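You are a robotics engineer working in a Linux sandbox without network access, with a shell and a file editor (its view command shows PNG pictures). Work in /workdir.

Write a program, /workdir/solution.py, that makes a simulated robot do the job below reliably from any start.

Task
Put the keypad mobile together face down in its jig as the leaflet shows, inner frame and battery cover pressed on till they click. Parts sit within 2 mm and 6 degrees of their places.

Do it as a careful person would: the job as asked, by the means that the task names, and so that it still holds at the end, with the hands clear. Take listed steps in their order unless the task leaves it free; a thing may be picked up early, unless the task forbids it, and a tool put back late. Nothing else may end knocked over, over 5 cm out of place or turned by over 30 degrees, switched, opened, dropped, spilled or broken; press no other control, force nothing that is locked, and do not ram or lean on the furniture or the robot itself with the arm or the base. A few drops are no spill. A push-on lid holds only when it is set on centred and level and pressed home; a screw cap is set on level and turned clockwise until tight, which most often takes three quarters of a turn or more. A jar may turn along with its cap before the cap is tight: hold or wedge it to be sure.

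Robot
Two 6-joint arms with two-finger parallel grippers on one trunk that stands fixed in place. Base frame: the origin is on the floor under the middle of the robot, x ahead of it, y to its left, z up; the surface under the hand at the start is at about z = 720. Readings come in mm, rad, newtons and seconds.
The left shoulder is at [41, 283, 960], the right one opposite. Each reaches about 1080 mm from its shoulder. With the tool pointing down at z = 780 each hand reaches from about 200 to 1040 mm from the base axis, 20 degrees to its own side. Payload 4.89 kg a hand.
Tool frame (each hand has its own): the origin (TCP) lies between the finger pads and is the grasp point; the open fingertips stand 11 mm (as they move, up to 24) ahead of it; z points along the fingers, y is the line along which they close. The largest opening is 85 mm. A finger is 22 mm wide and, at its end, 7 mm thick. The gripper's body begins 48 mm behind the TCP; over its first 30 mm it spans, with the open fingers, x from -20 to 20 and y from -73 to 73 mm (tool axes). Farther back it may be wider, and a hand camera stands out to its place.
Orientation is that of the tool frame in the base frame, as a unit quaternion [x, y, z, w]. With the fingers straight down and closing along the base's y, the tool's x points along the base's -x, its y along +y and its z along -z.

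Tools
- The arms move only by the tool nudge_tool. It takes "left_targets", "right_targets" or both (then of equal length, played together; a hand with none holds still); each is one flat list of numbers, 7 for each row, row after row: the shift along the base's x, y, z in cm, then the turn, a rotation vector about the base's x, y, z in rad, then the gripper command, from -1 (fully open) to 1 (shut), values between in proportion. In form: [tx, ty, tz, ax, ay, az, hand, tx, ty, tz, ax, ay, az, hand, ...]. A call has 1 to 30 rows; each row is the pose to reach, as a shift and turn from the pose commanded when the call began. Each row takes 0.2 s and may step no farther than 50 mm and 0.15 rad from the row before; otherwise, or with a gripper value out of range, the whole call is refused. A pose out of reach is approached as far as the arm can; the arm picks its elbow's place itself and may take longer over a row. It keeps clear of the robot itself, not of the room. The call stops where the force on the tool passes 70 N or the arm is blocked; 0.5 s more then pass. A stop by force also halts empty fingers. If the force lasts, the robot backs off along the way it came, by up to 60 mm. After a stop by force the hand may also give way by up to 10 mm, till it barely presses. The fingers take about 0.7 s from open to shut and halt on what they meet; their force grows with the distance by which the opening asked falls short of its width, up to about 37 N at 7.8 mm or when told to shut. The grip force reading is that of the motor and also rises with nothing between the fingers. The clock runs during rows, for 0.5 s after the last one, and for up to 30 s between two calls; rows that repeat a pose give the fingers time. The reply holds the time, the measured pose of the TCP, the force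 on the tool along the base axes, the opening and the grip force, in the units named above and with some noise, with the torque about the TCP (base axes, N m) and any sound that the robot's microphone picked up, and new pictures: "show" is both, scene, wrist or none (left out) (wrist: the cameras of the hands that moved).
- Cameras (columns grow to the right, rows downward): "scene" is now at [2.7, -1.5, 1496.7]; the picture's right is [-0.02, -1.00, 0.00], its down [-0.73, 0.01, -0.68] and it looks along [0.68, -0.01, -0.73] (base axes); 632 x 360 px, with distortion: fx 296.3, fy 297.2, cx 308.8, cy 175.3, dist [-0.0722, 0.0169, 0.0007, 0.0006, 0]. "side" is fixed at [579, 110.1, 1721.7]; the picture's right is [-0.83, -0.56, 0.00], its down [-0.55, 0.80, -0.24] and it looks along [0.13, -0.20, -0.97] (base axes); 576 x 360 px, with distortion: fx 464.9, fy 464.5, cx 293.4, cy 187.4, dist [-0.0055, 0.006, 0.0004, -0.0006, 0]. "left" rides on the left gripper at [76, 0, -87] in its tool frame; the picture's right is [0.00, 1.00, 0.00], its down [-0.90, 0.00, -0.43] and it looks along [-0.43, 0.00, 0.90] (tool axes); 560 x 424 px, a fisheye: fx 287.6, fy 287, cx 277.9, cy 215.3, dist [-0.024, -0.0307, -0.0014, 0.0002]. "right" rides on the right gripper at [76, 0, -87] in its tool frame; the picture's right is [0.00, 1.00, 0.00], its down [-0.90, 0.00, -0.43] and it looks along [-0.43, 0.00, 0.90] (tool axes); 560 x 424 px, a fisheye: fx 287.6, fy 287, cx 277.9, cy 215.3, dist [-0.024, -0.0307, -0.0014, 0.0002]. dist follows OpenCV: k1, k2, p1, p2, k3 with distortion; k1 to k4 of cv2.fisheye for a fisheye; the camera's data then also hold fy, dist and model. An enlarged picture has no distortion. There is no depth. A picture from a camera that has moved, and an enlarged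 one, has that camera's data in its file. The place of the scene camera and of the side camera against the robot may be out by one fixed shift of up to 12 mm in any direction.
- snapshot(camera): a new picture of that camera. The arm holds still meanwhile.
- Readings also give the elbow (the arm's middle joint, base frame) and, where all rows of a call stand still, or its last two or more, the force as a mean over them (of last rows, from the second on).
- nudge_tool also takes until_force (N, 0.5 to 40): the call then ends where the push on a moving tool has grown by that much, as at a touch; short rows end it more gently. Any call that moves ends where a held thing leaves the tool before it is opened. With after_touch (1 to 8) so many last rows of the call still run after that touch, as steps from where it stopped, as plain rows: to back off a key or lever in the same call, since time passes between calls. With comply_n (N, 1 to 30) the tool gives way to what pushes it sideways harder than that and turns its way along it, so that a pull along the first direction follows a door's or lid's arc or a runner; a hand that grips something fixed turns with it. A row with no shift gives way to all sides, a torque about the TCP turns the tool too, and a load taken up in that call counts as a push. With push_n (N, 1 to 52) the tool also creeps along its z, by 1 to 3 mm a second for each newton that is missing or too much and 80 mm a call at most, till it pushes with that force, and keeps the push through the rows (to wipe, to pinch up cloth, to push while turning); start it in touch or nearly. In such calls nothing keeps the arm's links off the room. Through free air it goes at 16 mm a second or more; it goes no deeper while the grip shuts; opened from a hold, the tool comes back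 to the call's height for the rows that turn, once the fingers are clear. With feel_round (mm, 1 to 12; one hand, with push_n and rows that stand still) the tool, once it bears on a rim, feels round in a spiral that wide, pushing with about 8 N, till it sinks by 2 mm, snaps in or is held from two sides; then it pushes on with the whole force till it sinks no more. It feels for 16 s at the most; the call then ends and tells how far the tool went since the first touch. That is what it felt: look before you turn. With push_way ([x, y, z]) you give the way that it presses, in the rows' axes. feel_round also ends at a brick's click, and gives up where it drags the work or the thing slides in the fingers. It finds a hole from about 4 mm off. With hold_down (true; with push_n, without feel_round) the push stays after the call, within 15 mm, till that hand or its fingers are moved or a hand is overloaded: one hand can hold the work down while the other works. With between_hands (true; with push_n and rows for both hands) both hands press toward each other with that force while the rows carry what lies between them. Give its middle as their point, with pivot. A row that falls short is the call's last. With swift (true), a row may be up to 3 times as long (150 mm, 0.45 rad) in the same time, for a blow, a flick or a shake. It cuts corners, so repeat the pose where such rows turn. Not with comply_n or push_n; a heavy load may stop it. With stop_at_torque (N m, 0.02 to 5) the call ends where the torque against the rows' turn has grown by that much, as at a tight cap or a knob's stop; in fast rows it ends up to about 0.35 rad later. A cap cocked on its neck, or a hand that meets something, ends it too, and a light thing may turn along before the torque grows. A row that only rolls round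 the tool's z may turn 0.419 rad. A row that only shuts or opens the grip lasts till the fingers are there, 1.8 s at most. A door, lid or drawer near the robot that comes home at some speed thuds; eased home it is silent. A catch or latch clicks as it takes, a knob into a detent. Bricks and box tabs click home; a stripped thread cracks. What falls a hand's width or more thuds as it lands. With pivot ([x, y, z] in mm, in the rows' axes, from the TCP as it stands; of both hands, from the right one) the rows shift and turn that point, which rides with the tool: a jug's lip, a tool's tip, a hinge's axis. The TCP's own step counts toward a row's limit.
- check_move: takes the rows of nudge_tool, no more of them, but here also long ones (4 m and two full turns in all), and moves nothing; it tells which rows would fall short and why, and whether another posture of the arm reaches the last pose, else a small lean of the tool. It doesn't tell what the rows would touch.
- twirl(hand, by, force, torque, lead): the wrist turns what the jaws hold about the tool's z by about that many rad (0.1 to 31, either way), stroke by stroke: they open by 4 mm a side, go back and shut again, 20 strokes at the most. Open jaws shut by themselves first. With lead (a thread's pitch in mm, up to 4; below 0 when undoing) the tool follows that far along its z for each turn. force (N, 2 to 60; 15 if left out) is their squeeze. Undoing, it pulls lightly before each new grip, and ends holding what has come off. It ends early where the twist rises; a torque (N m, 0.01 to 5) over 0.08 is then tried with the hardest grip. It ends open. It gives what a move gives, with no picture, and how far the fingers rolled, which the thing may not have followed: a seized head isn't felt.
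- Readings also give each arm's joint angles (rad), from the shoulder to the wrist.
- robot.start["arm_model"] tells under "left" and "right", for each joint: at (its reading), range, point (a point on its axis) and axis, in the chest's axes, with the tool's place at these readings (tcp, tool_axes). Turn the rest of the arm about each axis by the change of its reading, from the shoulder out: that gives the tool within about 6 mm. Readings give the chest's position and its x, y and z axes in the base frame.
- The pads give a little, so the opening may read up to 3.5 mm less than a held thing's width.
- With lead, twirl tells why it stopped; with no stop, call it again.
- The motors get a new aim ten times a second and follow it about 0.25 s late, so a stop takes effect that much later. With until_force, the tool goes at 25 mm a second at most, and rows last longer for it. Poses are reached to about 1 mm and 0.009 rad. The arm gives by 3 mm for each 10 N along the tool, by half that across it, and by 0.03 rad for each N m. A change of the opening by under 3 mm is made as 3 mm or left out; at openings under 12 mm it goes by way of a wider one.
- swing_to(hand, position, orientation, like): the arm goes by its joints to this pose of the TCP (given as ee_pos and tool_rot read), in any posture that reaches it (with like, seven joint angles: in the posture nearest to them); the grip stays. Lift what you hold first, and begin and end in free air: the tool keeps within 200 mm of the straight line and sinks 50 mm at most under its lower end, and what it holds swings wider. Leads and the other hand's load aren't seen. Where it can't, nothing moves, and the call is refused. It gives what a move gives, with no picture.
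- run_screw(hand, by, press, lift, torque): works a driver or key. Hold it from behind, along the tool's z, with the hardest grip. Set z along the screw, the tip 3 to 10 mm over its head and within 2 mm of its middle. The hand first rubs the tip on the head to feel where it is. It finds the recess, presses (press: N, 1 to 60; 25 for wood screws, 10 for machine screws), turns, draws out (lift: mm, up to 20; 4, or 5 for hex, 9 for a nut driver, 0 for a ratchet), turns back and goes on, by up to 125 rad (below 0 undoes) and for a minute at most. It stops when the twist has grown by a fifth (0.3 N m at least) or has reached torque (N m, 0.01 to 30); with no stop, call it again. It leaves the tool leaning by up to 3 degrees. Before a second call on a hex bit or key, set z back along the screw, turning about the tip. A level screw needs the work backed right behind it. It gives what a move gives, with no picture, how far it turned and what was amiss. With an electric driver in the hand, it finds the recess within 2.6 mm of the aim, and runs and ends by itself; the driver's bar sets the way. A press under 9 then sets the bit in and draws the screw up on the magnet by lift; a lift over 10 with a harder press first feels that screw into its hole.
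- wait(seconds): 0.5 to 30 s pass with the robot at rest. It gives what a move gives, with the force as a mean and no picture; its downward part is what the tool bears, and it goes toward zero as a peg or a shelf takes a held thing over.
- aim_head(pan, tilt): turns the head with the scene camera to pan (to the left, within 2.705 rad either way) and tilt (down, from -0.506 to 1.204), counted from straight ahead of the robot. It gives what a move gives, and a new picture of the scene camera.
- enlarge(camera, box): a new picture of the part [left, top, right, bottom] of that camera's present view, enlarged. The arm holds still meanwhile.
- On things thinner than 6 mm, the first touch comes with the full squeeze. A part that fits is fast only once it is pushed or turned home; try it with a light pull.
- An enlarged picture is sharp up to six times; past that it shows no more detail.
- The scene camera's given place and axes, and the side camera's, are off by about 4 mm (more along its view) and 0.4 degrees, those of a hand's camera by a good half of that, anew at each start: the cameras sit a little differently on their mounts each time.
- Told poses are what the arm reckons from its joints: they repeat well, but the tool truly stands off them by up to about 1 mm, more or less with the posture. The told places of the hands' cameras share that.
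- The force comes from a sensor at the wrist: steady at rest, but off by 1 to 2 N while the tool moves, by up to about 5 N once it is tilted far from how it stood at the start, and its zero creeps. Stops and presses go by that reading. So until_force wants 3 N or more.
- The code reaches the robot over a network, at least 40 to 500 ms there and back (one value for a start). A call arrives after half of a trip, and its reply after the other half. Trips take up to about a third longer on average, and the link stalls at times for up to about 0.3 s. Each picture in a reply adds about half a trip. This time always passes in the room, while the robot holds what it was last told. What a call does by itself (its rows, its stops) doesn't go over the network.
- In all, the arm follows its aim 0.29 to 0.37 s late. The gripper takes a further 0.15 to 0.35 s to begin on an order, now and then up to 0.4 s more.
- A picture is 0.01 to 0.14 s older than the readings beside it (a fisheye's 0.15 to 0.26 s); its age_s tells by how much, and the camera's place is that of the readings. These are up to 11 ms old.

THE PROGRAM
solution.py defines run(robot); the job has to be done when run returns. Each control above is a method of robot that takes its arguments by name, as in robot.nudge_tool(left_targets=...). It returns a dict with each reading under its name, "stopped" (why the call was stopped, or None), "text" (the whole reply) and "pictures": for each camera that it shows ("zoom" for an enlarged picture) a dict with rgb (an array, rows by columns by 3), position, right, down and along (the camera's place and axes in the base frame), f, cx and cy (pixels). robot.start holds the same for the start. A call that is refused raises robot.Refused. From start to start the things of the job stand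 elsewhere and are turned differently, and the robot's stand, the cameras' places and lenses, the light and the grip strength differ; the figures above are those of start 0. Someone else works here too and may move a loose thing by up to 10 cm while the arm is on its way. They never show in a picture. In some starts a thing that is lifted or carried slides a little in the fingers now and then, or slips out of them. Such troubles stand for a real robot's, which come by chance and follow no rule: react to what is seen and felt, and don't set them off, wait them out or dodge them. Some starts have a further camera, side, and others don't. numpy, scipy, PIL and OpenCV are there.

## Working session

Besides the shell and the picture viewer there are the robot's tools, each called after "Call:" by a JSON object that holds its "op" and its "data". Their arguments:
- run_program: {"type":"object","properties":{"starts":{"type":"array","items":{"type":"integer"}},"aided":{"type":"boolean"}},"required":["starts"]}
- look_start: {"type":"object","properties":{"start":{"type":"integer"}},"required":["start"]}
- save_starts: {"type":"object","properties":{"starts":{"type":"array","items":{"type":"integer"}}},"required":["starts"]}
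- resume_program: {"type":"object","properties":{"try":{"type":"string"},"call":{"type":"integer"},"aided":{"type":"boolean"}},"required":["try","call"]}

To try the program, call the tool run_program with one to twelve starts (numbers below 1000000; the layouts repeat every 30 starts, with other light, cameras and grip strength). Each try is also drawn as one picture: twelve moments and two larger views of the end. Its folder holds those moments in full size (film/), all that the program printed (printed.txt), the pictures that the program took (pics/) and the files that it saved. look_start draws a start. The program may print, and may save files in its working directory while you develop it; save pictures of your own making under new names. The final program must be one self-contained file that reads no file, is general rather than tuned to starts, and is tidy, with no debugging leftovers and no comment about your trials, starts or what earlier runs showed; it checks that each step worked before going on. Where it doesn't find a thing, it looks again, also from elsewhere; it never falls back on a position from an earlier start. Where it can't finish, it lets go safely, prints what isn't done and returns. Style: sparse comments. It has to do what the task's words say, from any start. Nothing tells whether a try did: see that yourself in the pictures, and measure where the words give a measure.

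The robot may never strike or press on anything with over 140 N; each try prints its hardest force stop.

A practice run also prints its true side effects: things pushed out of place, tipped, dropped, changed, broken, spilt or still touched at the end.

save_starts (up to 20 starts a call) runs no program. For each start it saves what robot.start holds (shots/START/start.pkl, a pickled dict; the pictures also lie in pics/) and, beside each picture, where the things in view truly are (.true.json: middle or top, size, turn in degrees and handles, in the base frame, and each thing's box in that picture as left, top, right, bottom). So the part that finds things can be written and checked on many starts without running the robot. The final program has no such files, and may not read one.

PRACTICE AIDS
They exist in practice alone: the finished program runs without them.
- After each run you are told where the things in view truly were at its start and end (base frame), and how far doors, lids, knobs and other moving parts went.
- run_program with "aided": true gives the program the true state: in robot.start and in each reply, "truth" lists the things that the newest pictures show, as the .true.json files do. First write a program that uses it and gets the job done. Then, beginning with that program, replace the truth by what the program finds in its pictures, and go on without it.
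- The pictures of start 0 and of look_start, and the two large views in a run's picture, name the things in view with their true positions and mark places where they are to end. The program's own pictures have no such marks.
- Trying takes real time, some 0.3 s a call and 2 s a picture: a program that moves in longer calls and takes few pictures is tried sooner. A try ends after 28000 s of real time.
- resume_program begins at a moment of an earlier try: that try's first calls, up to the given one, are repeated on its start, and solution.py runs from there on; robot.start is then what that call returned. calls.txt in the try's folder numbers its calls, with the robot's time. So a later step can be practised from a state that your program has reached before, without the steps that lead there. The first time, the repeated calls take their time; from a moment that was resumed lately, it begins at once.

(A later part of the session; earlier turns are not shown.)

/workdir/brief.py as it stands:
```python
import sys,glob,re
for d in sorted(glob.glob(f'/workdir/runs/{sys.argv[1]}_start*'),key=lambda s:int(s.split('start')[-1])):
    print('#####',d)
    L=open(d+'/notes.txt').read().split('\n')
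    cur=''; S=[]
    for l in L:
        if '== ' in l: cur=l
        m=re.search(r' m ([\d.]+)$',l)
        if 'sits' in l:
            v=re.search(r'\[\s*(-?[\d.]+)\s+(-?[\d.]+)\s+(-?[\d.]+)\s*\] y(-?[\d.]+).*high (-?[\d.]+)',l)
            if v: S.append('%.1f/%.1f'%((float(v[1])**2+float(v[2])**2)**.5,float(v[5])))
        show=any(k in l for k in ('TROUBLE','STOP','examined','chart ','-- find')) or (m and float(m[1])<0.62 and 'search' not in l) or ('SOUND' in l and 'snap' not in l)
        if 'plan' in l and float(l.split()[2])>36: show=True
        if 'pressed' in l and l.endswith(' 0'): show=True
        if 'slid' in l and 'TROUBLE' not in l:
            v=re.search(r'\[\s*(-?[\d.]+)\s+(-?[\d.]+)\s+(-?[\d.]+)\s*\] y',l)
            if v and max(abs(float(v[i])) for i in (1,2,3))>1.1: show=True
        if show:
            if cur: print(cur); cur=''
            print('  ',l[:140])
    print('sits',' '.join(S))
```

```bash
cd /workdir && ls && wc -l src/* && cat mk.sh && python brief.py 032 2>&1 | head -150
```

```text
alltruth.pkl
brief.py
cal1.py
cal1b.py
cal1c.py
cal1d.py
dev.py
devfit.py
devlog.py
dv.py
ed.py
ex1.py
ex2.py
ex3.py
ex4.py
ex5.py
ex6.py
ex7.py
ex8.py
ex9.py
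lastpics.py
lib0.py
mk.sh
mont.py
ov.py
ov2.py
pics
runs
shots
show.py
solution.py
src
start0
t1.py
t2.py
tmp
   85 src/a_head.py
   97 src/b_shapes.py
  291 src/c_vision.py
   65 src/d_models.py
  182 src/e_arm.py
  117 src/f_bench.py
   78 src/g_grasp.py
  157 src/h_job.py
  300 src/i_job.py
 1372 total
#!/bin/sh
cd /workdir
if [ "$1" = final ]; then cat src/[a-z]_*.py | grep -v '^ *note(' > solution.py
else cat src/[a-z]_*.py devlog.py $1 > solution.py; fi
python -c "import solution"
##### /workdir/runs/032_start1
   [39] chart 326s missing [] jig [789.98 -80.3  720.  ] y-90.3 t0.0
[192] == main board
   [203] TROUBLE the fingers missed the main board
   [208]   spot#39 aim_at main board [895.35 -87.08 728.01] y-76.7 t0.0 d [-12.98  -2.95   0.01] m 0.36
   [208] TROUBLE the main board is not where it was
   [208] -- find main board
   [219] examined main board [893.8  -86.87 727.24] y-78.1 t19.4 0.95
   [219] plan 54.73 left True q 0 lean 0.00 shift 0.00 skew 0.00
   [228] TROUBLE the fingers are held up beside the main board
   [228] plan 53.73 left True q 2 lean 0.00 shift 0.00 skew 0.00
   [236] TROUBLE the fingers are held up beside the main board
   [236] plan 65.73 left True q 0 lean 0.00 shift 0.00 skew 0.00
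   [243] TROUBLE the fingers are held up beside the main board
   [243] plan 65.73 left True q 2 lean 0.00 shift 0.00 skew 0.00
   [250] TROUBLE the fingers are held up beside the main board
   [250] plan 66.69 right True q 0 lean 0.00 shift 0.00 skew 0.00
   [260] TROUBLE the fingers are held up beside the main board
   [260] plan 65.69 right True q 2 lean 0.00 shift 0.00 skew 0.00
   [268] TROUBLE the fingers are held up beside the main board
   [268] plan 77.69 right True q 0 lean 0.00 shift 0.00 skew 0.00
   [275] TROUBLE the fingers are held up beside the main board
   [275] plan 77.69 right True q 2 lean 0.00 shift 0.00 skew 0.00
   [282] TROUBLE the fingers are held up beside the main board
   [282] plan 78.73 left True q 0 lean 0.00 shift 0.00 skew 0.00
   [290] TROUBLE the fingers are held up beside the main board
   [290] plan 77.73 left True q 2 lean 0.00 shift 0.00 skew 0.00
   [298] TROUBLE the fingers are held up beside the main board
sits 0.5/0.2 0.6/0.2 0.4/0.2 0.4/0.9 0.3/-0.7
##### /workdir/runs/032_start2
   [39] chart 323s missing [] jig [890.35 120.49 720.  ] y-90.0 t0.0
[212] == main board
   [212] plan 105.05 left True q 2 lean 46.00 shift 0.00 skew 24.00
   [228]   STOP stopped in row 2 (left hand): the held thing left the tool; the commanded pose is now the measured one
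   [228] TROUBLE the main board slipped out of the fingers
   [231] -- find main board
   [242] examined main board [1014.51   87.8   727.9 ] y-78.5 t1.3 0.82
   [242] plan 72.48 left True q 0 lean -46.00 shift -30.00 skew 4.00
   [253]   spot#50 in_hand main board [1014.45   87.65  728.63] y-78.1 t1.0 d [ 0.11  0.34 -0.69] m 0.59
[398] == ringer
   [398] plan 37.94 left False q 3 lean -10.00 shift -3.75 skew 0.00
sits 0.5/0.6 0.5/0.5 0.4/0.4 0.6/0.9 0.4/-0.4 0.3/0.6 0.2/1.5 0.3/-0.1 0.4/0.1 0.8/0.0 0.2/0.1 0.5/0.2 1.0/1.7
##### /workdir/runs/032_start3
   [39] chart 327s missing [] jig [839.68 -29.76 720.  ] y-90.1 t0.0
[47] == front shell
   [56]   spot#9 in_hand front shell [773.39  80.6  719.9 ] y-110.4 t0.0 d [-0.44 -0.87  0.  ] m 0.54
[431] == battery cover
   [435]   spot#80 aim_at battery cover [658.3   32.84 720.  ] y-106.8 t0.0 d [12.3   2.84 -0.  ] m 0.10
   [435] TROUBLE the battery cover is not where it was
   [435] -- find battery cover
   [447] examined battery cover [622.32 105.78 720.63] y71.1 t1.9 0.80
sits 0.6/0.2 0.6/0.1 0.3/0.1 0.4/0.7 0.4/-0.8 0.2/0.0 1.3/1.3 0.3/-0.4 0.3/-0.1 0.4/-0.2 0.1/-0.1 0.6/-0.3 0.6/1.3
##### /workdir/runs/032_start4
   [39] chart 305s missing [] jig [839.83  70.38 720.  ] y-90.1 t0.0
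[197] == main board
   [197] plan 67.12 right True q 0 lean 46.00 shift 30.00 skew -8.00
   [217]   spot#40 sight jig [840.38  69.97 720.02] y-89.9 t0.0 d [ 0.55 -0.42  0.02] m 0.53
[233] == inner frame
   [233] plan 59.95 left False q 0 lean 36.00 shift 15.00 skew 0.00
   [239] plan 58.50 left False q 2 lean -30.00 shift -30.00 skew 0.00
sits 0.1/0.5 0.5/0.4 0.4/0.2 0.2/0.6 0.6/-0.9 0.1/0.2 0.5/1.1 0.8/-0.3 0.7/0.4 0.4/-0.1 0.4/-0.1 0.4/0.1 1.0/1.1
##### /workdir/runs/032_start5
   [39] chart 307s missing [] jig [839.96 -79.76 720.  ] y-89.9 t0.0
[250] == inner frame
   [269] slid [1.42 0.37 0.66] y-0.7 t0.3
[331] == vibration motor
   [331] plan 42.14 right False q 0 lean -16.00 shift -3.75 skew 0.00
[442] == battery
   [442] plan 48.40 right False q 3 lean -22.00 shift -12.00 skew 0.00
sits 0.3/0.3 0.4/0.1 0.8/0.0 0.1/0.6 0.5/-0.9 0.6/-0.0 1.5/1.1 0.3/1.0 0.1/-0.4 0.1/-0.2 0.4/-0.1 0.4/-0.2 0.1/-0.0 0.3/1.2
##### /workdir/runs/032_start7
   [39] chart 308s missing [] jig [889.87 -30.28 720.  ] y-90.1 t0.0
[172] == keypad
   [172] plan 104.10 left False q 3 lean -8.00 shift -10.00 skew 0.00
   [242] TROUBLE the keypad does not sit in its place
   [242] -- find keypad
   [253] examined keypad [889.55 -50.56 737.15] y-89.8 t2.5 0.91
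   [263] TROUBLE the fingers missed the keypad
   [263] plan 42.22 right False q 0 lean 0.00 shift 0.00 skew 0.00
[307] == main board
   [307] plan 85.57 right True q 0 lean 46.00 shift 15.00 skew -16.00
[374] == camera
   [374] -- find camera
   [385] examined camera [ 961.74 -111.06  719.19] y-17.7 t0.5 0.90
[450] == torch lamp
   [506]   spot#101 check torch lamp [889.39  24.2  749.66] y-89.7 t0.0 d [-0.16 -0.51  0.01] m 0.52
   [506] sits torch lamp [ 0.51 -0.16  1.85] y0.3 t0.0 high 1.84 m 0.52
   [506] TROUBLE the torch lamp does not sit in its place
   [506] -- find torch lamp
   [517] examined torch lamp [889.66  22.71 748.75] y-89.7 t13.9 0.95
[632] == battery cover
   [648]   spot#130 sight jig [889.94 -29.89 720.06] y-89.8 t0.0 d [0.06 0.39 0.06] m 0.18
   [648] TROUBLE the jig is not seen in its place
   [675] slid [ 1.15 -0.09  0.82] y-0.1 t0.0
sits 0.4/0.2 0.8/0.5 0.4/0.1 0.4/1.0 1.7/0.7 2.0/0.5 1.6/0.7 0.1/-0.8 0.1/-0.3 0.2/0.8 0.2/-0.3 0.5/-0.6 0.8/-0.2 0.9/1.5 0.7/1.8 0.5/1.8 0.2/-0.1 0.2/-0.1 0.1/-0.1 0.3/1.1
##### /workdir/runs/032_start8
   [39] chart 327s missing [] jig [839.9  -29.78 720.  ] y-90.0 t0.0
[77] == earpiece
   [90]   STOP stopped in row 1 (right hand): the held thing left the tool; the commanded pose is now the measured one
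   [90] TROUBLE the earpiece slipped out of the fingers
   [93] -- find earpiece
   [105]   spot#19 locate earpiece [960.59  99.17 720.6 ] y-10.8 t1.6 d [1.13 1.2  0.4 ] m 0.42
   [105]   spot#20 locate earpiece [961.18  98.02 720.08] y-7.5 t14.6 d [ 1.73  0.05 -0.11] m 0.60
   [105]   spot#22 locate earpiece [961.25  98.05 719.88] y-7.5 t14.7 d [-0.46 -0.1   0.09] m 0.58
   [105] examined earpiece [961.34  98.25 719.7 ] y-7.5 t14.0 0.61
   [113]   spot#24 locate earpiece [843.     5.48 729.41] y-92.1 t3.5 d [-0.5   3.17  1.65] m 0.59
   [113] examined earpiece [841.16   2.24 738.48] y-91.3 t1.8 0.92
   [138]   STOP stopped in row 22 (left hand): the held thing left the tool; the commanded pose is now the measured one
   [138] TROUBLE the earpiece slipped out of the fingers
   [141] -- find earpiece
   [152] examined earpiece [816.71   4.25 740.65] y-138.8 t2.5 0.98
[501] == battery
   [501] plan 43.60 left False q 2 lean -18.00 shift 0.00 skew 0.00
   [513]   STOP stopped in row 2 (left hand): the held thing left the tool; the commanded pose is now the measured one
   [513] TROUBLE the battery slipped out of the fingers
   [516] -- find battery
   [527] examined battery [980.51  84.53 719.9 ] y170.4 t0.1 0.93
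   [527] plan 53.20 left False q 2 lean -16.00 shift 0.00 skew 0.00
sits 0.1/0.2 0.6/0.4 0.4/0.1 0.4/0.8 0.4/-0.6 0.6/-0.0 1.1/1.1 0.4/-0.3 0.4/-0.0 0.3/-0.2 0.4/-0.2 0.4/0.4 0.9/1.4
##### /workdir/runs/032_start9
   [39] chart 329s missing [] jig [739.77 -80.33 720.  ] y-90.1 t0.0
[227] == inner frame
   [227] plan 117.80 right True q 0 lean 0.00 shift 0.00 skew 0.00
[318] == torch lamp
   [329] TROUBLE the fingers missed the torch lamp
   [334]   spot#63 aim_at torch lamp [787.14 -14.28 720.  ] y9.3 t0.0 d [-15.35  -8.29  -0.  ] m 0.21
   [334] TROUBLE the torch lamp is not where it was
   [334] -- find torch lamp
   [346] examined torch lamp [848.46  56.82 720.02] y74.3 t1.1 0.97
sits 0.6/0.3 0.7/0.2 0.5/0.1 0.2/0.8 0.3/-0.8 0.3/-0.0 0.2/1.3 0.2/-0.3 0.5/-0.1 0.4/-0.1 0.3/-0.2 0.3/-0.1 1.3/1.2
##### /workdir/runs/032_start10
   [39] chart 325s missing [] jig [839.97  19.51 720.  ] y-90.2 t0.0
[47] == front shell
   [59]   spot#9 in_hand front shell [798.52 238.29 719.73] y-97.7 t0.1 d [ 0.14 -0.97  0.  ] m 0.57
   [66] slid [-0.51 -0.23  1.16] y-0.1 t0.2
[141] == display
   [153]   spot#27 in_hand display [ 857.08 -178.31  719.77] y-70.4 t0.3 d [-0.68  0.7   0.01] m 0.52
[310] == camera
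   [321] TROUBLE the fingers missed the camera
   [325]   spot#59 aim_at camera [ 914.93 -186.57  720.  ] y-23.1 t0.0 d [-6.97 -6.78  0.  ] m 0.04
   [325] TROUBLE the camera is not where it was
   [325] -- find camera
   [336] examined camera [ 856.88 -174.39  720.75] y5.7 t1.6 0.67
[474] == battery
   [474] plan 49.20 right False q 3 lean -26.00 shift 0.00 skew 0.00
sits 0.7/0.0 0.7/0.2 0.3/0.2 0.6/0.7 2.2/1.0 2.5/0.7 1.0/0.7 1.0/1.8 1.9/1.5 0.5/-0.2 0.9/0.9 0.1/-0.2 0.5/-0.1 0.4/-0.3 0.2/-0.1 1.0/-0.1 1.2/1.2
##### /workdir/runs/032_start11
   [39] chart 308s missing [] jig [789.53 -79.99 720.  ] y-90.1 t0.0
[78] == earpiece
   [78] -- find earpiece
```

```bash
cd /workdir && cat src/a_head.py src/d_models.py src/e_arm.py
```

```text
"""Assembles the keypad mobile in its jig. Lengths in mm, angles in rad."""
import re
from collections import Counter
from contextlib import suppress
from copy import copy
from itertools import cycle, product

import cv2
import numpy as np
from scipy.ndimage import gaussian_filter1d
from scipy.spatial.transform import Rotation as Rot

TABLE = 720.0
UP = np.array([0.0, 0.0, 1.0])


def turn(yaw):
    return Rot.from_rotvec([0, 0, yaw])


def wrap(angle, period=2 * np.pi):
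    return (angle + period / 2) % period - period / 2


class Pose:
    def __init__(self, p, r=None):
        self.p = np.array(p, float)
        self.r = Rot.identity() if r is None else r

    def __matmul__(self, other):
        return Pose(self.apply(other.p), self.r * other.r)

    def apply(self, points):
        return self.r.apply(points) + self.p

    def inv(self):
        return Pose(-self.r.inv().apply(self.p), self.r.inv())

    def moved(self, shift):
        return Pose(self.p + shift, self.r)

    def turned(self, yaw):
        return Pose(self.p, self.r * turn(yaw))

    def level(self, z):
        return Pose([*self.p[:2], z], turn(self.yaw))

    @property
    def yaw(self):
        x = self.r.apply([1, 0, 0])
        return np.arctan2(x[1], x[0])

    @property
    def tilt(self):
        return np.arccos(np.clip(self.r.apply(UP)[2], -1, 1))


class Box:
    def __init__(self, pose, low, high):
        self.pose, self.low, self.high = pose, np.array(low, float), np.array(high, float)

    def gap(self, points, axes=3):
        """How far points lie outside the box; below zero inside."""
        local = self.pose.inv().apply(points)
        return np.maximum(self.low - local, local - self.high)[..., :axes].max(-1)

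    def hides(self, eye, points):
        start = self.pose.inv().apply(eye)
        ray = self.pose.inv().apply(points) - start
        ray[np.abs(ray) < 1e-9] = 1e-9
        a, b = (self.low - start) / ray, (self.high - start) / ray
        enter, leave = np.minimum(a, b).max(1), np.maximum(a, b).min(1)
        return (enter < leave) & (enter < 1) & (leave > 0)

    def corners(self):
        return self.pose.apply(list(product(*zip(self.low, self.high))))


class Trouble(Exception):
    pass


class Slip(Trouble):
    pass



# ---------------------------------------------------------------- the things

class Part:
    """A step of the leaflet. The part sits at x, z on `guide`, or on the jig.

    The fingertips grip it `hold` over its underside, and its middle is `crown` high.
    """

    def __init__(self, name, guide, x, z, hold, shape, crown=None, clicks=False):
        self.name, self.guide, self.hold, self.shape, self.clicks = name, guide, hold, shape, clicks
        self.crown = crown or shape.height
        self.place = Pose([x, 0, z])
        self.seat = guide.seat @ self.place if guide else self.place
        self.long = shape.size[0] > 85


# Every thing has x towards the phone's foot and z = 0 at its underside.
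JIG = Shape([Patch('brown', 7.8, 160, 83.9, 4, foot=0)], np.pi,
            [(0, 80, 0, 42, 8), (0, 104, 0, 13, 6), (0, 69, 0, 19, 16), (48, 69, 0, 33, 16),
             (52, 69, 28, 33, 20.5), (64, 69, 16, 33, 20.5)])
BOARD_REST = Shape([Patch('black', 8, 110, 32)])
SHELL = Part('front shell', None, 0, 16, 0.5, Shape(
    [Patch('blue', 4.1, 128, 56, 6.8, foot=0.3), Patch('black', 1.5, 36, 30, 1, x=-25),
     Patch('table', 1.5, 42, 36, 2, x=23, weight=0.5)],
    blocks=[(0, 64, 0, 28, 1.5), (0, 61, 0, 20, 3.7), (59.5, 64, 14, 22.5, 10), (50, 60, 19.5, 27, 10)]), crown=3.7)
BOARD = Part('main board', SHELL, 0, 6.8, -2.0, Shape(
    [Patch('green', 1.6, 120, 44, 1.5, foot=0), Patch('silver', 3, 28, 30, x=-36, y=-1),
     Patch('silver', 3, 18, 14, x=-6.5, y=-9)] + [Patch('gold', 2.2, 5, 3, x=53.5, y=y) for y in (-6, 0, 6)]))
FRAME = Part('inner frame', SHELL, 0, 4.5, 1.5, Shape(
    [Patch('grey', 7.2, 128, 56, 6.5, foot=0)]
    + [Patch('grey', 8, lx, ly, x=x) for x, lx, ly in
       ((-54.5, 11, 22), (-40, 14, 14), (-22, 18, 32), (-3.5, 15, None), (32, 54, 46))]
    + [Patch('gold', 7.2, 2.7, x=55, y=y, weight=2) for y in (-6, 0, 6)],
    blocks=[(0, 64, 0, 28, 7.2), (0, 61, 0, 20, 9.3)]), clicks=True)
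STEPS = [
    SHELL,
    Part('earpiece', SHELL, -54.4, 1.5, 1.2, Shape(
        [Patch('red', 5, 9, 18, 1, foot=0)] + [Patch('gold', 5, 2.5, y=y, weight=2) for y in (-5, 5)], np.pi)),
    Part('charging socket', SHELL, 55, 1.5, 1.2, Shape(
        [Patch('silver', 5, 10, 14, 1, foot=0), Patch('gold', 5, 4, 10, weight=2)], np.pi)),
    Part('display', SHELL, -25, 1.5, 1.0, Shape(
        [Patch('white', 4.5, 42, 36, 1, foot=0), Patch('silver', 4.5, 38, 32, 1, weight=0.2),
         Patch('amber', 4.5, 16, 18, 1, x=13, weight=2)])),
    Part('keypad', SHELL, 23, 0.7, 2.7, Shape(
        [Patch('pale', 6.7, 46, 40, 1, foot=1.5), Patch('dark', 6.7, 6, 34, 1, x=-18)]
        + [Patch('dark', 6.7, 3.25, x=x, y=y) for x in (-8.2, 0, 8.2, 16.4) for y in (-11.55, 0, 11.55)])),
    BOARD,
    FRAME,
    Part('camera', FRAME, -40, 7.2, 1.4, Shape(
        [Patch('black', 5.5, 12, 12, 1, foot=0), Patch('silver', 5.5, 9), Patch('navy', 5.5, 6)], np.pi / 2)),
    Part('vibration motor', FRAME, -3.5, 7.2, 1.4, Shape(
        [Patch('brass', 5.5, 13, foot=0), Patch('black', 5.5, 8)], 0.01)),
    Part('torch lamp', FRAME, -54.5, 7.2, 1.4, Shape(
        [Patch('yellow', 5.5, 9, 20, 1, foot=0)] + [Patch('white', 5.5, 5.6, y=y) for y in (-5, 5)], np.pi)),
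    Part('ringer', FRAME, -22, 7.2, 1.4, Shape(
        [Patch('orange', 5.5, 16, 30, 2, foot=0), Patch('pale', 5.5, 12, 25)], np.pi)),
    Part('battery', FRAME, 32, 7.2, 1.4, Shape(
        [Patch('black', 5.5, 52, 44, 1.5, foot=0), Patch('white', 5.5, 47, 39), Patch('red', 5.5, 8, 40, x=22)]
        + [Patch('gold', 5.5, 4, 4, x=24, y=y) for y in (-6, 0, 6)])),
    Part('battery cover', FRAME, 0, 7.2, 1.5, Shape(
        [Patch('blue', 7, 128, 56, 6, foot=0), Patch('white', 7, 6, 17, 2.5, x=-55, weight=2),
         Patch('silver', 7, 11.8, x=-40.5, weight=2), Patch('black', 7, 6.8, x=-40.5, weight=2)]), clicks=True),
]


# ---------------------------------------------------------------- the arms

DOWN = Rot.from_quat([0, 1, 0, 0])
FULL_STRETCH = 811.0


def pointing_down(yaw, lean=0.0):
    """The camera lies on the side that faces away from `yaw`; a lean above zero raises it."""
    return turn(yaw) * Rot.from_rotvec([0, lean, 0]) * DOWN


def heading(r):
    y = r.apply([0, 1, 0])
    return np.arctan2(-y[0], y[1])


def tip(width):
    """How far the fingertips stand ahead of the TCP."""
    return np.interp(width, [0, 12, 22.4, 30.4, 36.5, 44.5, 56.4, 62.3, 70.5, 85.1],
                     [24.6, 25, 24.9, 24.2, 23.7, 22.5, 20.5, 19.1, 16.9, 11.5])


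def hand_boxes(tool, width):
    half, end = width / 2, tip(width)
    boxes = [Box(tool, [-22, -75, -90], [22, 75, -46])]
    for s in (-1, 1):
        for x, y, z in [(12.5, (half - 1.5, half + 15), (end - 40, end + 1)), (21, (half - 3, 75), (-60, end - 28))]:
            low, high = sorted(s * np.array(y))
            boxes.append(Box(tool, [-x, low, z[0]], [x, high, z[1]]))
    return boxes


class Arm:
    def __init__(self, robot, side):
        self.robot, self.side = robot, side
        self.mirror = np.array([1, -1 if side == 'left' else 1, 1])
        self.base = np.array(robot.start['arm_model'][side]['point'][0]) + robot.start['chest position']
        self.rest = Pose([380, -520 * self.mirror[1], 1000], DOWN)
        self.shift, self.clicks, self.grasp = np.zeros(3), 0, None
        self.read(robot.start)
        self.aim, self.command = self.tool, -1.0
        self.lens = dict(robot.start['pictures'][side])
        self.camera = self.tool.inv() @ View(self.lens).told
        self.mount = Pose([0, 0, 0])

    def read(self, reply):
        self.tool = Pose(reply[f'{self.side}_ee_pos'] + self.shift, Rot.from_quat(reply[f'{self.side}_tool_rot']))
        self.width = reply[f'{self.side}_width']
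        self.clicks += bool(re.search(r'heard:.*(snap|click)', reply['text']))
        return reply

    def rebase(self, shift):
        """Shifts all that this arm tells, so that both arms agree."""
        self.shift = self.shift + shift
        self.base, self.tool, self.aim = self.base + shift, self.tool.moved(shift), self.aim.moved(shift)

    def posture(self, pose):
        """How far the arm stretches for a pose, and the angle of its last joint."""
        x, _, z = pose.r.as_matrix().T * self.mirror
        wrist = (pose.p - self.base) * self.mirror - 242 * z
        pan = np.arctan2(wrist[1], wrist[0]) - np.arcsin(134 / max(np.hypot(*wrist[:2]), 135))
        out = np.array([np.cos(pan), np.sin(pan), 0])
        lean = np.arctan2(z @ out, -z[2])
        link = out * np.cos(lean) + UP * np.sin(lean)
        elbow_to = wrist - 100 * link
        return np.hypot(elbow_to @ out, elbow_to[2]), np.arctan2(x @ np.cross(link, z), -x @ link)

    def reaches(self, pose, spare=0.0):
        stretch, roll = self.posture(pose)
        return 250 < stretch < FULL_STRETCH - spare and abs(roll) < 3.0 - spare / 50

    def serves(self, pose):
        return self.reaches(pose, 2) and self.reaches(pose.moved(20 * UP))

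    def within_reach(self, pose):
        inward = (self.base - pose.p + 242 * pose.r.apply(UP)) * [1, 1, 0]
        inward /= np.linalg.norm(inward)
        for _ in range(6):
            excess = self.posture(pose)[0] - FULL_STRETCH
            if excess > 0:
                pose = pose.moved((excess + 0.5) * inward)
        return pose

    def path(self, goal, step):
        """Poses from here to the goal; the wrist turns the way round that its joint allows."""
        start = self.aim
        short = wrap(heading(goal.r) - heading(start.r))
        rest = (start.r.inv() * turn(-short) * goal.r).as_rotvec()
        for swing in (short, short - np.copysign(2 * np.pi, short)):
            n = int(np.ceil(max(np.linalg.norm(goal.p - start.p) / step,
                                (abs(swing) + np.linalg.norm(rest)) / 0.13, 1)))
            while True:
                poses = [self.within_reach(Pose(start.p + t * (goal.p - start.p),
                                                turn(t * swing) * start.r * Rot.from_rotvec(t * rest)))
                         for t in np.arange(1, n + 1) / n]
                if np.linalg.norm(np.diff([start.p] + [q.p for q in poses], axis=0), axis=1).max() < 48 or n > 200:
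                    break
                n *= 2
            if np.abs(np.diff([self.posture(q)[1] for q in [start] + poses])).max() < 1:
                break
        return poses

    def rows(self, poses, **options):
        flat = []
        for pose in poses:
            flat += [*(pose.p - self.aim.p) / 10, *(pose.r * self.aim.r.inv()).as_rotvec(), self.command]
        reply = self.read(self.robot.nudge_tool(**{f'{self.side}_targets': [float(v) for v in flat]}, **options))
        self.aim = poses[-1]
        off = self.tool.p - self.aim.p
        if np.linalg.norm(off[:2]) > 2 or (self.tool.r * self.aim.r.inv()).magnitude() > 0.02:
            self.aim = self.tool
        elif reply['stopped'] or abs(off[2]) > 1:
            self.aim = self.aim.moved(off * UP)
        stopped = reply['stopped'] or ''
        if self.grasp and 'left the tool' in stopped:
            raise Slip(f'the {self.grasp.part.name} slipped out of the fingers')
        return stopped

    def go(self, goal, width=None, step=35.0, hold=1, **options):
        """Moves to a pose. With `until_force` it tells whether the hand met something."""
        if width is not None:
            self.command = float(np.clip(1 - 2 * width / 85, -1, 1))
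        for _ in range(4):
            poses = self.path(goal, step)
            poses, stopped = poses + poses[-1:] * hold, ''
            while poses and not stopped:
                count = 30 if (poses[:30][-1].r * self.aim.r.inv()).magnitude() < 0.5 else 22
                poses, stopped = poses[count:], self.rows(poses[:count], **options)
            if 'left the tool' not in stopped:
                break
        if stopped and 'until_force' not in options:
            raise Trouble(f'the {self.side} arm was stopped ({stopped})')
        return bool(stopped)

    def settle(self, goal, close=0.55):
        """Goes to a pose and makes up for what the readings show to be left."""
        self.go(goal)
        for _ in range(5):
            off = goal.p - self.tool.p
            wrong = (off < -close) | (off > [close, close, close + 0.2])
            if not wrong.any():
                break
            self.go(self.aim.moved(0.7 * off * wrong))

    def jaws(self, width):
        self.go(self.aim, width, hold=2)

    def touch(self, depth, force=3.0):
        return self.go(self.aim.moved(-depth * UP), step=1.0, hold=0, until_force=force)

    def rub(self, force, yaw, shift=0.0):
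        """Bears down and moves to and fro, so that a part on the rim of its pocket drops in."""
        ways = turn(yaw).apply([[x, y, 0] for x, y in ((0, 0), (2, 0), (-2, 0), (0, 0), (0, 1.5), (0, -1.5), (0, 0))])
        poses = [self.aim.moved(shift + way) for way in ways for _ in range(3)]
        self.rows([self.aim] * 2 + poses, push_n=force, push_way=[0, 0, -1])

    def lift(self, height):
        self.go(self.aim.moved(height * UP), step=10)

    def floor(self):
        """The height of the fingertips' lowest edge."""
        return self.tool.p[2] + low_corner(self.tool.r, self.width)[2]

    def in_sight(self, points):
        view = View(self.lens, covers=hand_boxes(self.tool, self.width))
        view.pose = self.tool @ self.camera
        return points[view.sees(points, view.project(points))]

    def look(self, points):
        """An enlarged picture that holds these points."""
        pixels = View(self.lens).project(points, self.tool @ self.camera)
        size = np.array(self.lens['rgb'].shape[1::-1]) - 1.0
        low, high = np.clip(pixels.min(0) - 8, 0, size - 40), np.clip(pixels.max(0) + 8, 40, size)
        reply = self.robot.enlarge(camera=self.side, box=[*map(float, low), *map(float, high)])
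        view = View(reply['pictures']['zoom'])
        self.tool = Pose(self.tool.p, view.told.r * self.camera.r.inv())
        view.told = self.tool @ self.camera
        view.pose = view.told @ self.mount
        view.covers = hand_boxes(self.tool, self.width)
        return view
```

```bash
cd /workdir && cat src/f_bench.py src/g_grasp.py src/h_job.py
```

```text
# ---------------------------------------------------------------- the bench

def disc(radius):
    return cv2.getStructuringElement(cv2.MORPH_ELLIPSE, (2 * int(radius) + 1,) * 2)


class Bench:
    """Where things lie, where the table is bare, and where bulky things stand."""
    MIDDLE, HALF, SCALE = np.array([770.0, 0.0]), np.array([450.0, 560.0]), 0.5

    def __init__(self):
        self.jig = self.board_rest = self.room = self.bulky = None
        self.loose, self.fitted = {}, []
        self.last_seen, self.not_at = {}, {part: [] for part in STEPS}

    def cells(self, points):
        index = np.rint((np.atleast_2d(points)[:, :2] - self.MIDDLE + self.HALF) * self.SCALE).astype(int)
        return np.clip(index, 0, (2 * self.HALF * self.SCALE).astype(int))

    def at(self, chart, points):
        column, row = self.cells(points).T
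        return chart[row, column]

    def paint(self, chart, boxes):
        for box in boxes:
            cv2.fillConvexPoly(chart, cv2.convexHull(self.cells(box.corners()).astype(np.int32)), 0)
        return chart

    def seat(self, part):
        return self.jig @ part.seat

    def top(self):
        """The height of the jig with all that is in it."""
        return TABLE + max([JIG.height] + [part.seat.p[2] + part.shape.height for part in self.fitted])

    def phone(self):
        return Box(self.jig, [-70, -34, 0], [70, 34, self.top() - TABLE])

    def over_jig(self, point, margin=0.0):
        return JIG.box(self.jig, margin).gap(point, 2) < 0

    def misfit(self, part, pose):
        """A pose as seen from the part's seat."""
        off = self.seat(part).inv() @ pose
        return off.turned(wrap(off.yaw, part.shape.period) - off.yaw)

    def obstacles(self, part, margin):
        boxes = JIG.solids(self.jig, margin / 2)
        for other in self.fitted:
            boxes += other.shape.solids(self.seat(other), margin / 2)
        if self.board_rest:
            boxes.append(BOARD_REST.box(self.board_rest, margin * (part is not BOARD)))
        return boxes + [other.shape.box(pose, margin) for other, pose in self.loose.items() if other is not part]

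    def record(self, part, pose):
        self.loose[part] = pose
        self.last_seen.pop(part, None)

    def lose(self, part, near):
        self.loose.pop(part, None)
        self.last_seen[part] = near

    def find_jig(self, views):
        plan = Plan(views, Pose([*self.MIDDLE, TABLE + JIG.top]), self.HALF, 0.35)
        found = plan.search(JIG, yaw_range(JIG, 0.35, 0.6) - np.pi / 2, signed=True)
        return found[0][1] if found and found[0][0] > 0.55 else None

    def chart(self, views):
        """Finds the loose parts in views of the whole bench, the clearest first."""
        plan = Plan(views, Pose([*self.MIDDLE, TABLE + 2]), self.HALF, self.SCALE)
        calm = cv2.erode(((plan.contrast < 0.035) & plan.seen).astype(np.uint8), disc(3))
        _, labels, stats, _ = cv2.connectedComponentsWithStats(calm, connectivity=4)
        wide = stats[:, 4] > (150 * self.SCALE)**2
        wide[0] = False
        bare = cv2.dilate(wide[labels].astype(np.uint8), disc(4))
        found = [(score * max(view.likeness(part.shape, pose) for view in views), part, pose)
                 for part in STEPS if part not in self.fitted for score, pose in self.candidates(part, views, bare)]
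        self.loose = {}
        for score, part, pose in sorted(found, key=lambda f: -f[0]):
            taken = [JIG.box(self.jig)] + [other.shape.box(at) for other, at in self.loose.items()]
            if (part not in self.loose and score > 0.22 and all(box.gap(pose.p, 2) > 1 for box in taken)
                    and all(np.linalg.norm((pose.p - point)[:2]) > 8 for point in self.not_at[part])):
                self.record(part, pose)
                if score < 0.4:
                    self.last_seen[part] = pose.p
                note('  charted', part.name, score, pose)
        unknown = self.paint(1 - bare, self.obstacles(None, 12) + [JIG.box(self.jig, 15)])
        self.room = cv2.distanceTransform(1 - unknown, cv2.DIST_L2, 5) / self.SCALE
        bulky = cv2.morphologyEx(unknown, cv2.MORPH_OPEN, disc(22 * self.SCALE)) * plan.seen
        self.bulky = (cv2.distanceTransform(bulky, cv2.DIST_L2, 5)
                      - cv2.distanceTransform(1 - bulky, cv2.DIST_L2, 5)) / self.SCALE

    def candidates(self, part, views, bare):
        shape = part.shape
        scale = 1.0 if shape.size.max() < 25 else 0.65 if shape.size.max() < 60 else 0.5
        z = TABLE + shape.top + BOARD_REST.top * (part is BOARD)
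        plan = Plan(views, Pose([*self.MIDDLE, z]), [340, 480], scale)
        points = plan.points(*np.indices(plan.seen.shape).reshape(2, -1))
        near_bare = self.at(cv2.dilate(bare, disc((shape.size.min() / 2 + 30) * self.SCALE)), points)
        return plan.search(shape, yaw_range(shape, scale), near_bare.reshape(plan.seen.shape) > 0, 6, signed=True)

    def free_places(self, part):
        """Bare places with room for a part and the fingers, those just before the jig first."""
        free = self.paint(np.ones(self.room.shape, np.uint8), self.obstacles(part, 0))
        room = np.minimum(self.room, cv2.distanceTransform(free, cv2.DIST_L2, 5) / self.SCALE)
        points = self.jig.p + np.array(list(product(range(-200, 1, 10), range(-250, 251, 10), [0])))
        wanted = (np.linalg.norm(part.shape.size) / 2 if part else 0) + 25
        cost = (np.linalg.norm(points - self.jig.p + [110, 0, 0], axis=1)
                + 20 * np.maximum(wanted - self.at(room, points), 0)
                + 2 * np.maximum(self.at(self.bulky, points) + 110, 0))
        return points[np.argsort(cost)[:30]]

    def block(self, point):
        """Marks a place that turned out not to be bare."""
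        cv2.circle(self.room, tuple(map(int, self.cells(point)[0])), int(40 * self.SCALE), 0, -1)


# ---------------------------------------------------------------- grasps

def low_corner(r, width):
    """From the TCP to the lowest edge of the fingertips."""
    return r.apply([np.copysign(11, -r.apply([1, 0, 0])[2]), 0, tip(width)])


def hand_points(width):
    half, end = width / 2, tip(width)
    rim = [(x, 0) for x in np.linspace(-11, 11, 7)] + [(x, z) for x in (-11, 11) for z in (4, 8, 14, 22, 30)]
    fingers = [(x, half + y, end - z) for x, z in rim for y in (0, 3.7, 7.5)]
    fingers += [(x, half + y, end - z) for x in (-8, 0, 8) for y, z in ((11, 8), (15, 15), (16, 28))]
    body = [(x, y, z) for x in (-18, 18) for y, z in ((half + 22, end - 40), (min(73, half + 45), -45))]
    body += [(x, y, z) for x in (-40, 60, 98) for y in (0, 25) for z in (-72, -105)]
    body += [(x, y, z) for x, y in ((-45, 0), (0, 45), (45, 0)) for z in (-105, -160)]
    points = np.array(fingers + body)
    return np.vstack([points, points * [1, -1, 1]])


class Grasp:
    """A hold on a part. The hand is turned by `quarter` right angles against it, leans by `lean`
    and is shifted from its middle by `shift`. Where it can't reach otherwise, it grips `skew` askew.
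    A `direct` grasp suits the part's seat too."""

    def __init__(self, part, arm, direct, hold, quarter, lean, shift, skew):
        self.part, self.arm, self.direct, self.hold = part, arm, direct, hold
        self.quarter, self.lean, self.shift, self.skew = quarter, lean, shift, skew
        self.width = part.shape.size[1 - quarter % 2]
        self.span = (self.width + 11 * abs(np.sin(skew))) / np.cos(skew)
        self.opening = min(85.0, self.span + 9 + 12 * abs(skew))
        self.cost = (np.degrees(abs(lean)) * (1.5 if direct and not part.long else 0.7)
                     + 0.25 * abs(shift) + 3 * np.degrees(abs(skew)))
        self.kind = (part, arm, quarter)

    def tool(self, pose):
        r = pointing_down(self.quarter * np.pi / 2 + self.skew, self.lean)
        corner = low_corner(r, self.span - 2)
        slope = max(abs(np.tan(self.lean)), 1e-6)
        depth = 0.6 * (self.part.shape.top - self.hold)
        inward = (r.apply([0, 0, tip(self.span - 2)]) - corner) * [1, 1, 0]
        middle = inward / np.linalg.norm(inward) * (min(depth / slope, 22) - depth * slope) / 2
        anchor = turn(self.quarter * np.pi / 2).apply([self.shift, 0, self.hold])
        return pose @ Pose(anchor - middle - corner, r)

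    def free(self, along, across):
        """Two values, for the way along the pads and the closing line, in the part's axes."""
        return (across, along) if self.quarter % 2 else (along, across)

    def seats(self, seat):
        """Of the poses in the seat that look alike, those that leave the closing line across the phone."""
        period = self.part.shape.period
        return [seat.turned(k * np.pi / 2) for k in range(4)
                if (k + self.quarter) % 2 == 0 and (period < 2 or k * np.pi / 2 % period < 0.01)]


def clash(tool, opening, boxes, bench):
    """A cost for how deep the hand would stand in other things."""
    points = tool.apply(hand_points(opening))
    depth = max(0, -min(box.gap(points).min() for box in boxes))
    height = points[:, 2] - TABLE
    inside = bench.at(bench.bulky, points) + 6 - np.where(height > 82, 0.3 * height, 0)
    return 20 * depth + 3 * max(0, inside.max())


def grasps(part, arms, direct, hold):
    turns = [0, 2] if part.long or (direct and part.shape.period > 2) else range(4)
    steepest = 46 if part.long else 12 if direct else 38
    # The thin board comes off a bare top only in the corners of the pads.
    flattest = 16 if part is BOARD and hold >= 0 else 0
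    ways = [(hold, lean, 0) for lean in range(-46, 47, 2) if flattest <= abs(lean) <= steepest]
    if part.long and not flattest:
        ways += [(hold - 2.5 * (hold < 0), lean, skew) for lean in (-46, 46) for skew in range(-32, 33, 4) if skew]
    reach = 30 if part.long else max(part.shape.size.min() / 2 - 10, 7.5)
    options = [Grasp(part, arm, direct, depth, quarter, np.radians(lean), shift, np.radians(skew))
               for arm, (depth, lean, skew), quarter, shift in product(arms, ways, turns, np.linspace(-reach, reach, 5))]
    return sorted(options, key=lambda grasp: grasp.cost)


# ---------------------------------------------------------------- looking round

TRAVEL = TABLE + 130
ORIGIN = Pose([0, 0, 0])


class Scout:
    """Moves the empty hands, one at a time, and finds things with their cameras."""

    def __init__(self, robot):
        self.arms = [Arm(robot, side) for side in ('left', 'right')]
        self.bench = Bench()
        self.working = None
        self.asides = cycle([0, 70, -70])

    def rise(self, arm):
        if arm.aim.p[2] < TRAVEL:
            arm.go(Pose([*arm.aim.p[:2], TRAVEL], arm.aim.r), hold=0)

    def park(self, arm):
        self.rise(arm)
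        arm.go(arm.rest, 85, hold=0)

    def travel(self, arm, goal, width):
        """Goes over all things and comes down gently; tells whether the hand got there."""
        if self.working is not arm:
            for other in self.arms:
                if other is not arm:
                    self.park(other)
            self.working = arm
        if np.linalg.norm((goal.p - arm.aim.p)[:2]) > 15 or (goal.r * arm.aim.r.inv()).magnitude() > 0.2:
            self.rise(arm)
            arm.go(Pose([*goal.p[:2], max(goal.p[2], TRAVEL)], goal.r), width, hold=0)
        return not arm.go(goal, width, **{'until_force': 10} if goal.p[2] < TRAVEL else {})

    def overview(self):
        """Views of the whole bench, each time from other places."""
        views, aside = [], next(self.asides)
        for arm in self.arms:
            y = (aside - 200) * arm.mirror[1]
            for x, lean, near, far in ((605, 0, 430, 790), (870, -0.12, 740, 1120)):
                self.travel(arm, Pose([x + aside / 2, y, 1000], pointing_down(0, lean)), 85)
                corners = [[a + aside / 2, y + b, TABLE] for a, half in ((near, 150), (far, 250)) for b in (-half, half)]
                views.append((arm, arm.look(corners)))
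        return views

    def calibrate(self, arm):
        jig = self.bench.jig
        middle = arm.within_reach(Pose([*jig.p[:2], TRAVEL], DOWN)).p
        for extra in (0.0, 0.4, -0.4):
            views = []
            for yaw, aside in ((-1.9, 0), (0, 0), (0, 80), (1.9, 0)):
                self.travel(arm, Pose(middle - aside * arm.mirror * [0.2, 1, 0], pointing_down(yaw + extra)), 85)
                views.append(arm.look(JIG.box(jig, 8).corners()))
            seen, mount, support = calibrate(views, jig)
            note('calibrated', seen, mount.p, support)
            if support > 0.75:
                arm.mount = mount
                return seen
        raise Trouble(f'the {arm.side} camera does not show the jig clearly')

    def gauge(self, arm, jig):
        """Sets the camera's height on the hand: the table must be seen where it is felt."""
        for _ in range(6):
            starts = [Pose(place + (tip(0) + 13) * UP, DOWN) for place in self.bench.free_places(None)]
            start = next((pose for pose in starts if arm.reaches(pose.moved(30 * UP))), starts[0])
            if self.travel(arm, start, 0) and arm.touch(19) and abs(arm.floor() - TABLE) < 2.5:
                lift = arm.floor() - jig.p[2]
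                note('gauge', arm.floor(), lift)
                arm.mount = arm.mount.moved(arm.camera.r.inv().apply(-lift * UP))
                return jig.moved(lift * UP)
            self.bench.block(start.p)
        raise Trouble('no bare table within reach')

    def prepare(self):
        bench = self.bench
        for _ in range(3):
            views = self.overview()
            bench.jig = bench.find_jig([view for _, view in views])
            if bench.jig:
                break
        else:
            raise Trouble('the jig is not to be seen')
        jigs = {arm: self.calibrate(arm) for arm in self.arms[::-1]}
        bench.jig = Pose([*np.mean([jig.p[:2] for jig in jigs.values()], 0), TABLE], turn(jigs[self.working].yaw))
        for arm, view in views:
            view.pose = (view.told @ arm.mount).moved(bench.jig.p - jigs[arm].p)
        bench.chart([view for _, view in views])
        if BOARD in bench.loose:
            bench.board_rest = bench.loose[BOARD].level(TABLE)
        for arm in self.arms:
            arm.rebase(bench.jig.p - self.gauge(arm, jigs[arm]).p)

    def nearest_arm(self, point):
        return min(self.arms, key=lambda arm: np.linalg.norm(arm.base - point) - 40 * (arm is self.working))

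    def examine(self, part, pose):
        """The full pose of a part that may lie anyhow, from two sides."""
        shape, arm, views = part.shape, self.nearest_arm(pose.p), []
        middle = arm.within_reach(Pose([*pose.p[:2], TRAVEL - 20], DOWN)).p
        for yaw in (-1.2, 1.2):
            self.travel(arm, Pose(middle, pointing_down(yaw)), 85)
            views.append(arm.look(shape.box(pose, 25).corners()))
        pose, support = locate(shape, views, pose)
        note('examined', part.name, pose, support)
        if support < 0.62:
            return None
        return pose.level(TABLE) if pose.p[2] < TABLE + 1.6 and pose.tilt < 0.1 else pose

    def search(self, part, point):
        """Looks for a part round a point, on the table and on the jig."""
        bench, arm = self.bench, self.nearest_arm(point)
        self.travel(arm, Pose([point[0] + 30, point[1], TABLE + 240], pointing_down(0, -0.12 * (point[0] > 850))), 85)
        view = arm.look([[point[0] + a, point[1] + b, TABLE] for a in (-140, 140) for b in (-140, 140)])
        found = [spot(part.shape, view, Pose([*point[:2], TABLE + z]), 120, np.pi, 2.0, 0.03)
                 for z in [0, BOARD_REST.top][:1 + (part is BOARD)]]
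        if bench.over_jig(point, 100):
            found += [spot(part.shape, view, bench.jig.level(z), (90, 50), np.pi, 4.0, 0.1)
                      for z in (TABLE + JIG.top, bench.seat(part).p[2] + 2)]
        for pose, match in sorted(found, key=lambda f: -f[1])[:2]:
            pose = match > 0.35 and self.examine(part, pose)
            if pose:
                bench.record(part, pose)
                return

    def find(self, part):
        bench = self.bench
        for again in range(5):
            if part in bench.last_seen:
                bench.loose.pop(part, None)
                self.search(part, bench.last_seen.pop(part))
            if part in bench.loose:
                return
            if again == 1:
                bench.lose(part, bench.jig.p)
            elif again < 4:
                bench.chart([view for _, view in self.overview()])
        bench.not_at[part].clear()
        raise Trouble(f'the {part.name} is not to be seen')

    def sight(self, arm, part, cover):
        """Measures the jig and the part's guide. Returns the part's seat and the view."""
        bench = self.bench
        view = arm.look(np.vstack([arm.in_sight(bench.jig.apply(JIG.points)), cover.corners()]))
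        jig, match = spot(JIG, view.past([cover, bench.phone()]), bench.jig, 1.5, 0.005, 0.3, 0.002)
        if match < 0.4:
            raise Trouble('the jig is not seen in its place')
        if not part.guide:
            return jig @ part.seat, view
        later = bench.fitted[bench.fitted.index(part.guide) + 1:]
        covers = [cover] + [other.shape.box(jig @ other.seat, 0.8) for other in later]
        guide, support, _, _ = fit(part.guide.shape, [view.past(covers)], jig @ part.guide.seat,
                                   [0.3, 0.3, 0.2, 0.002, 0.002, 0.004], (0.8, 0.5, 0.3))
        note('  guide', ((jig @ part.guide.seat).inv() @ guide), support)
        return (guide if support > 0.5 else jig @ part.guide.seat) @ part.place, view
```

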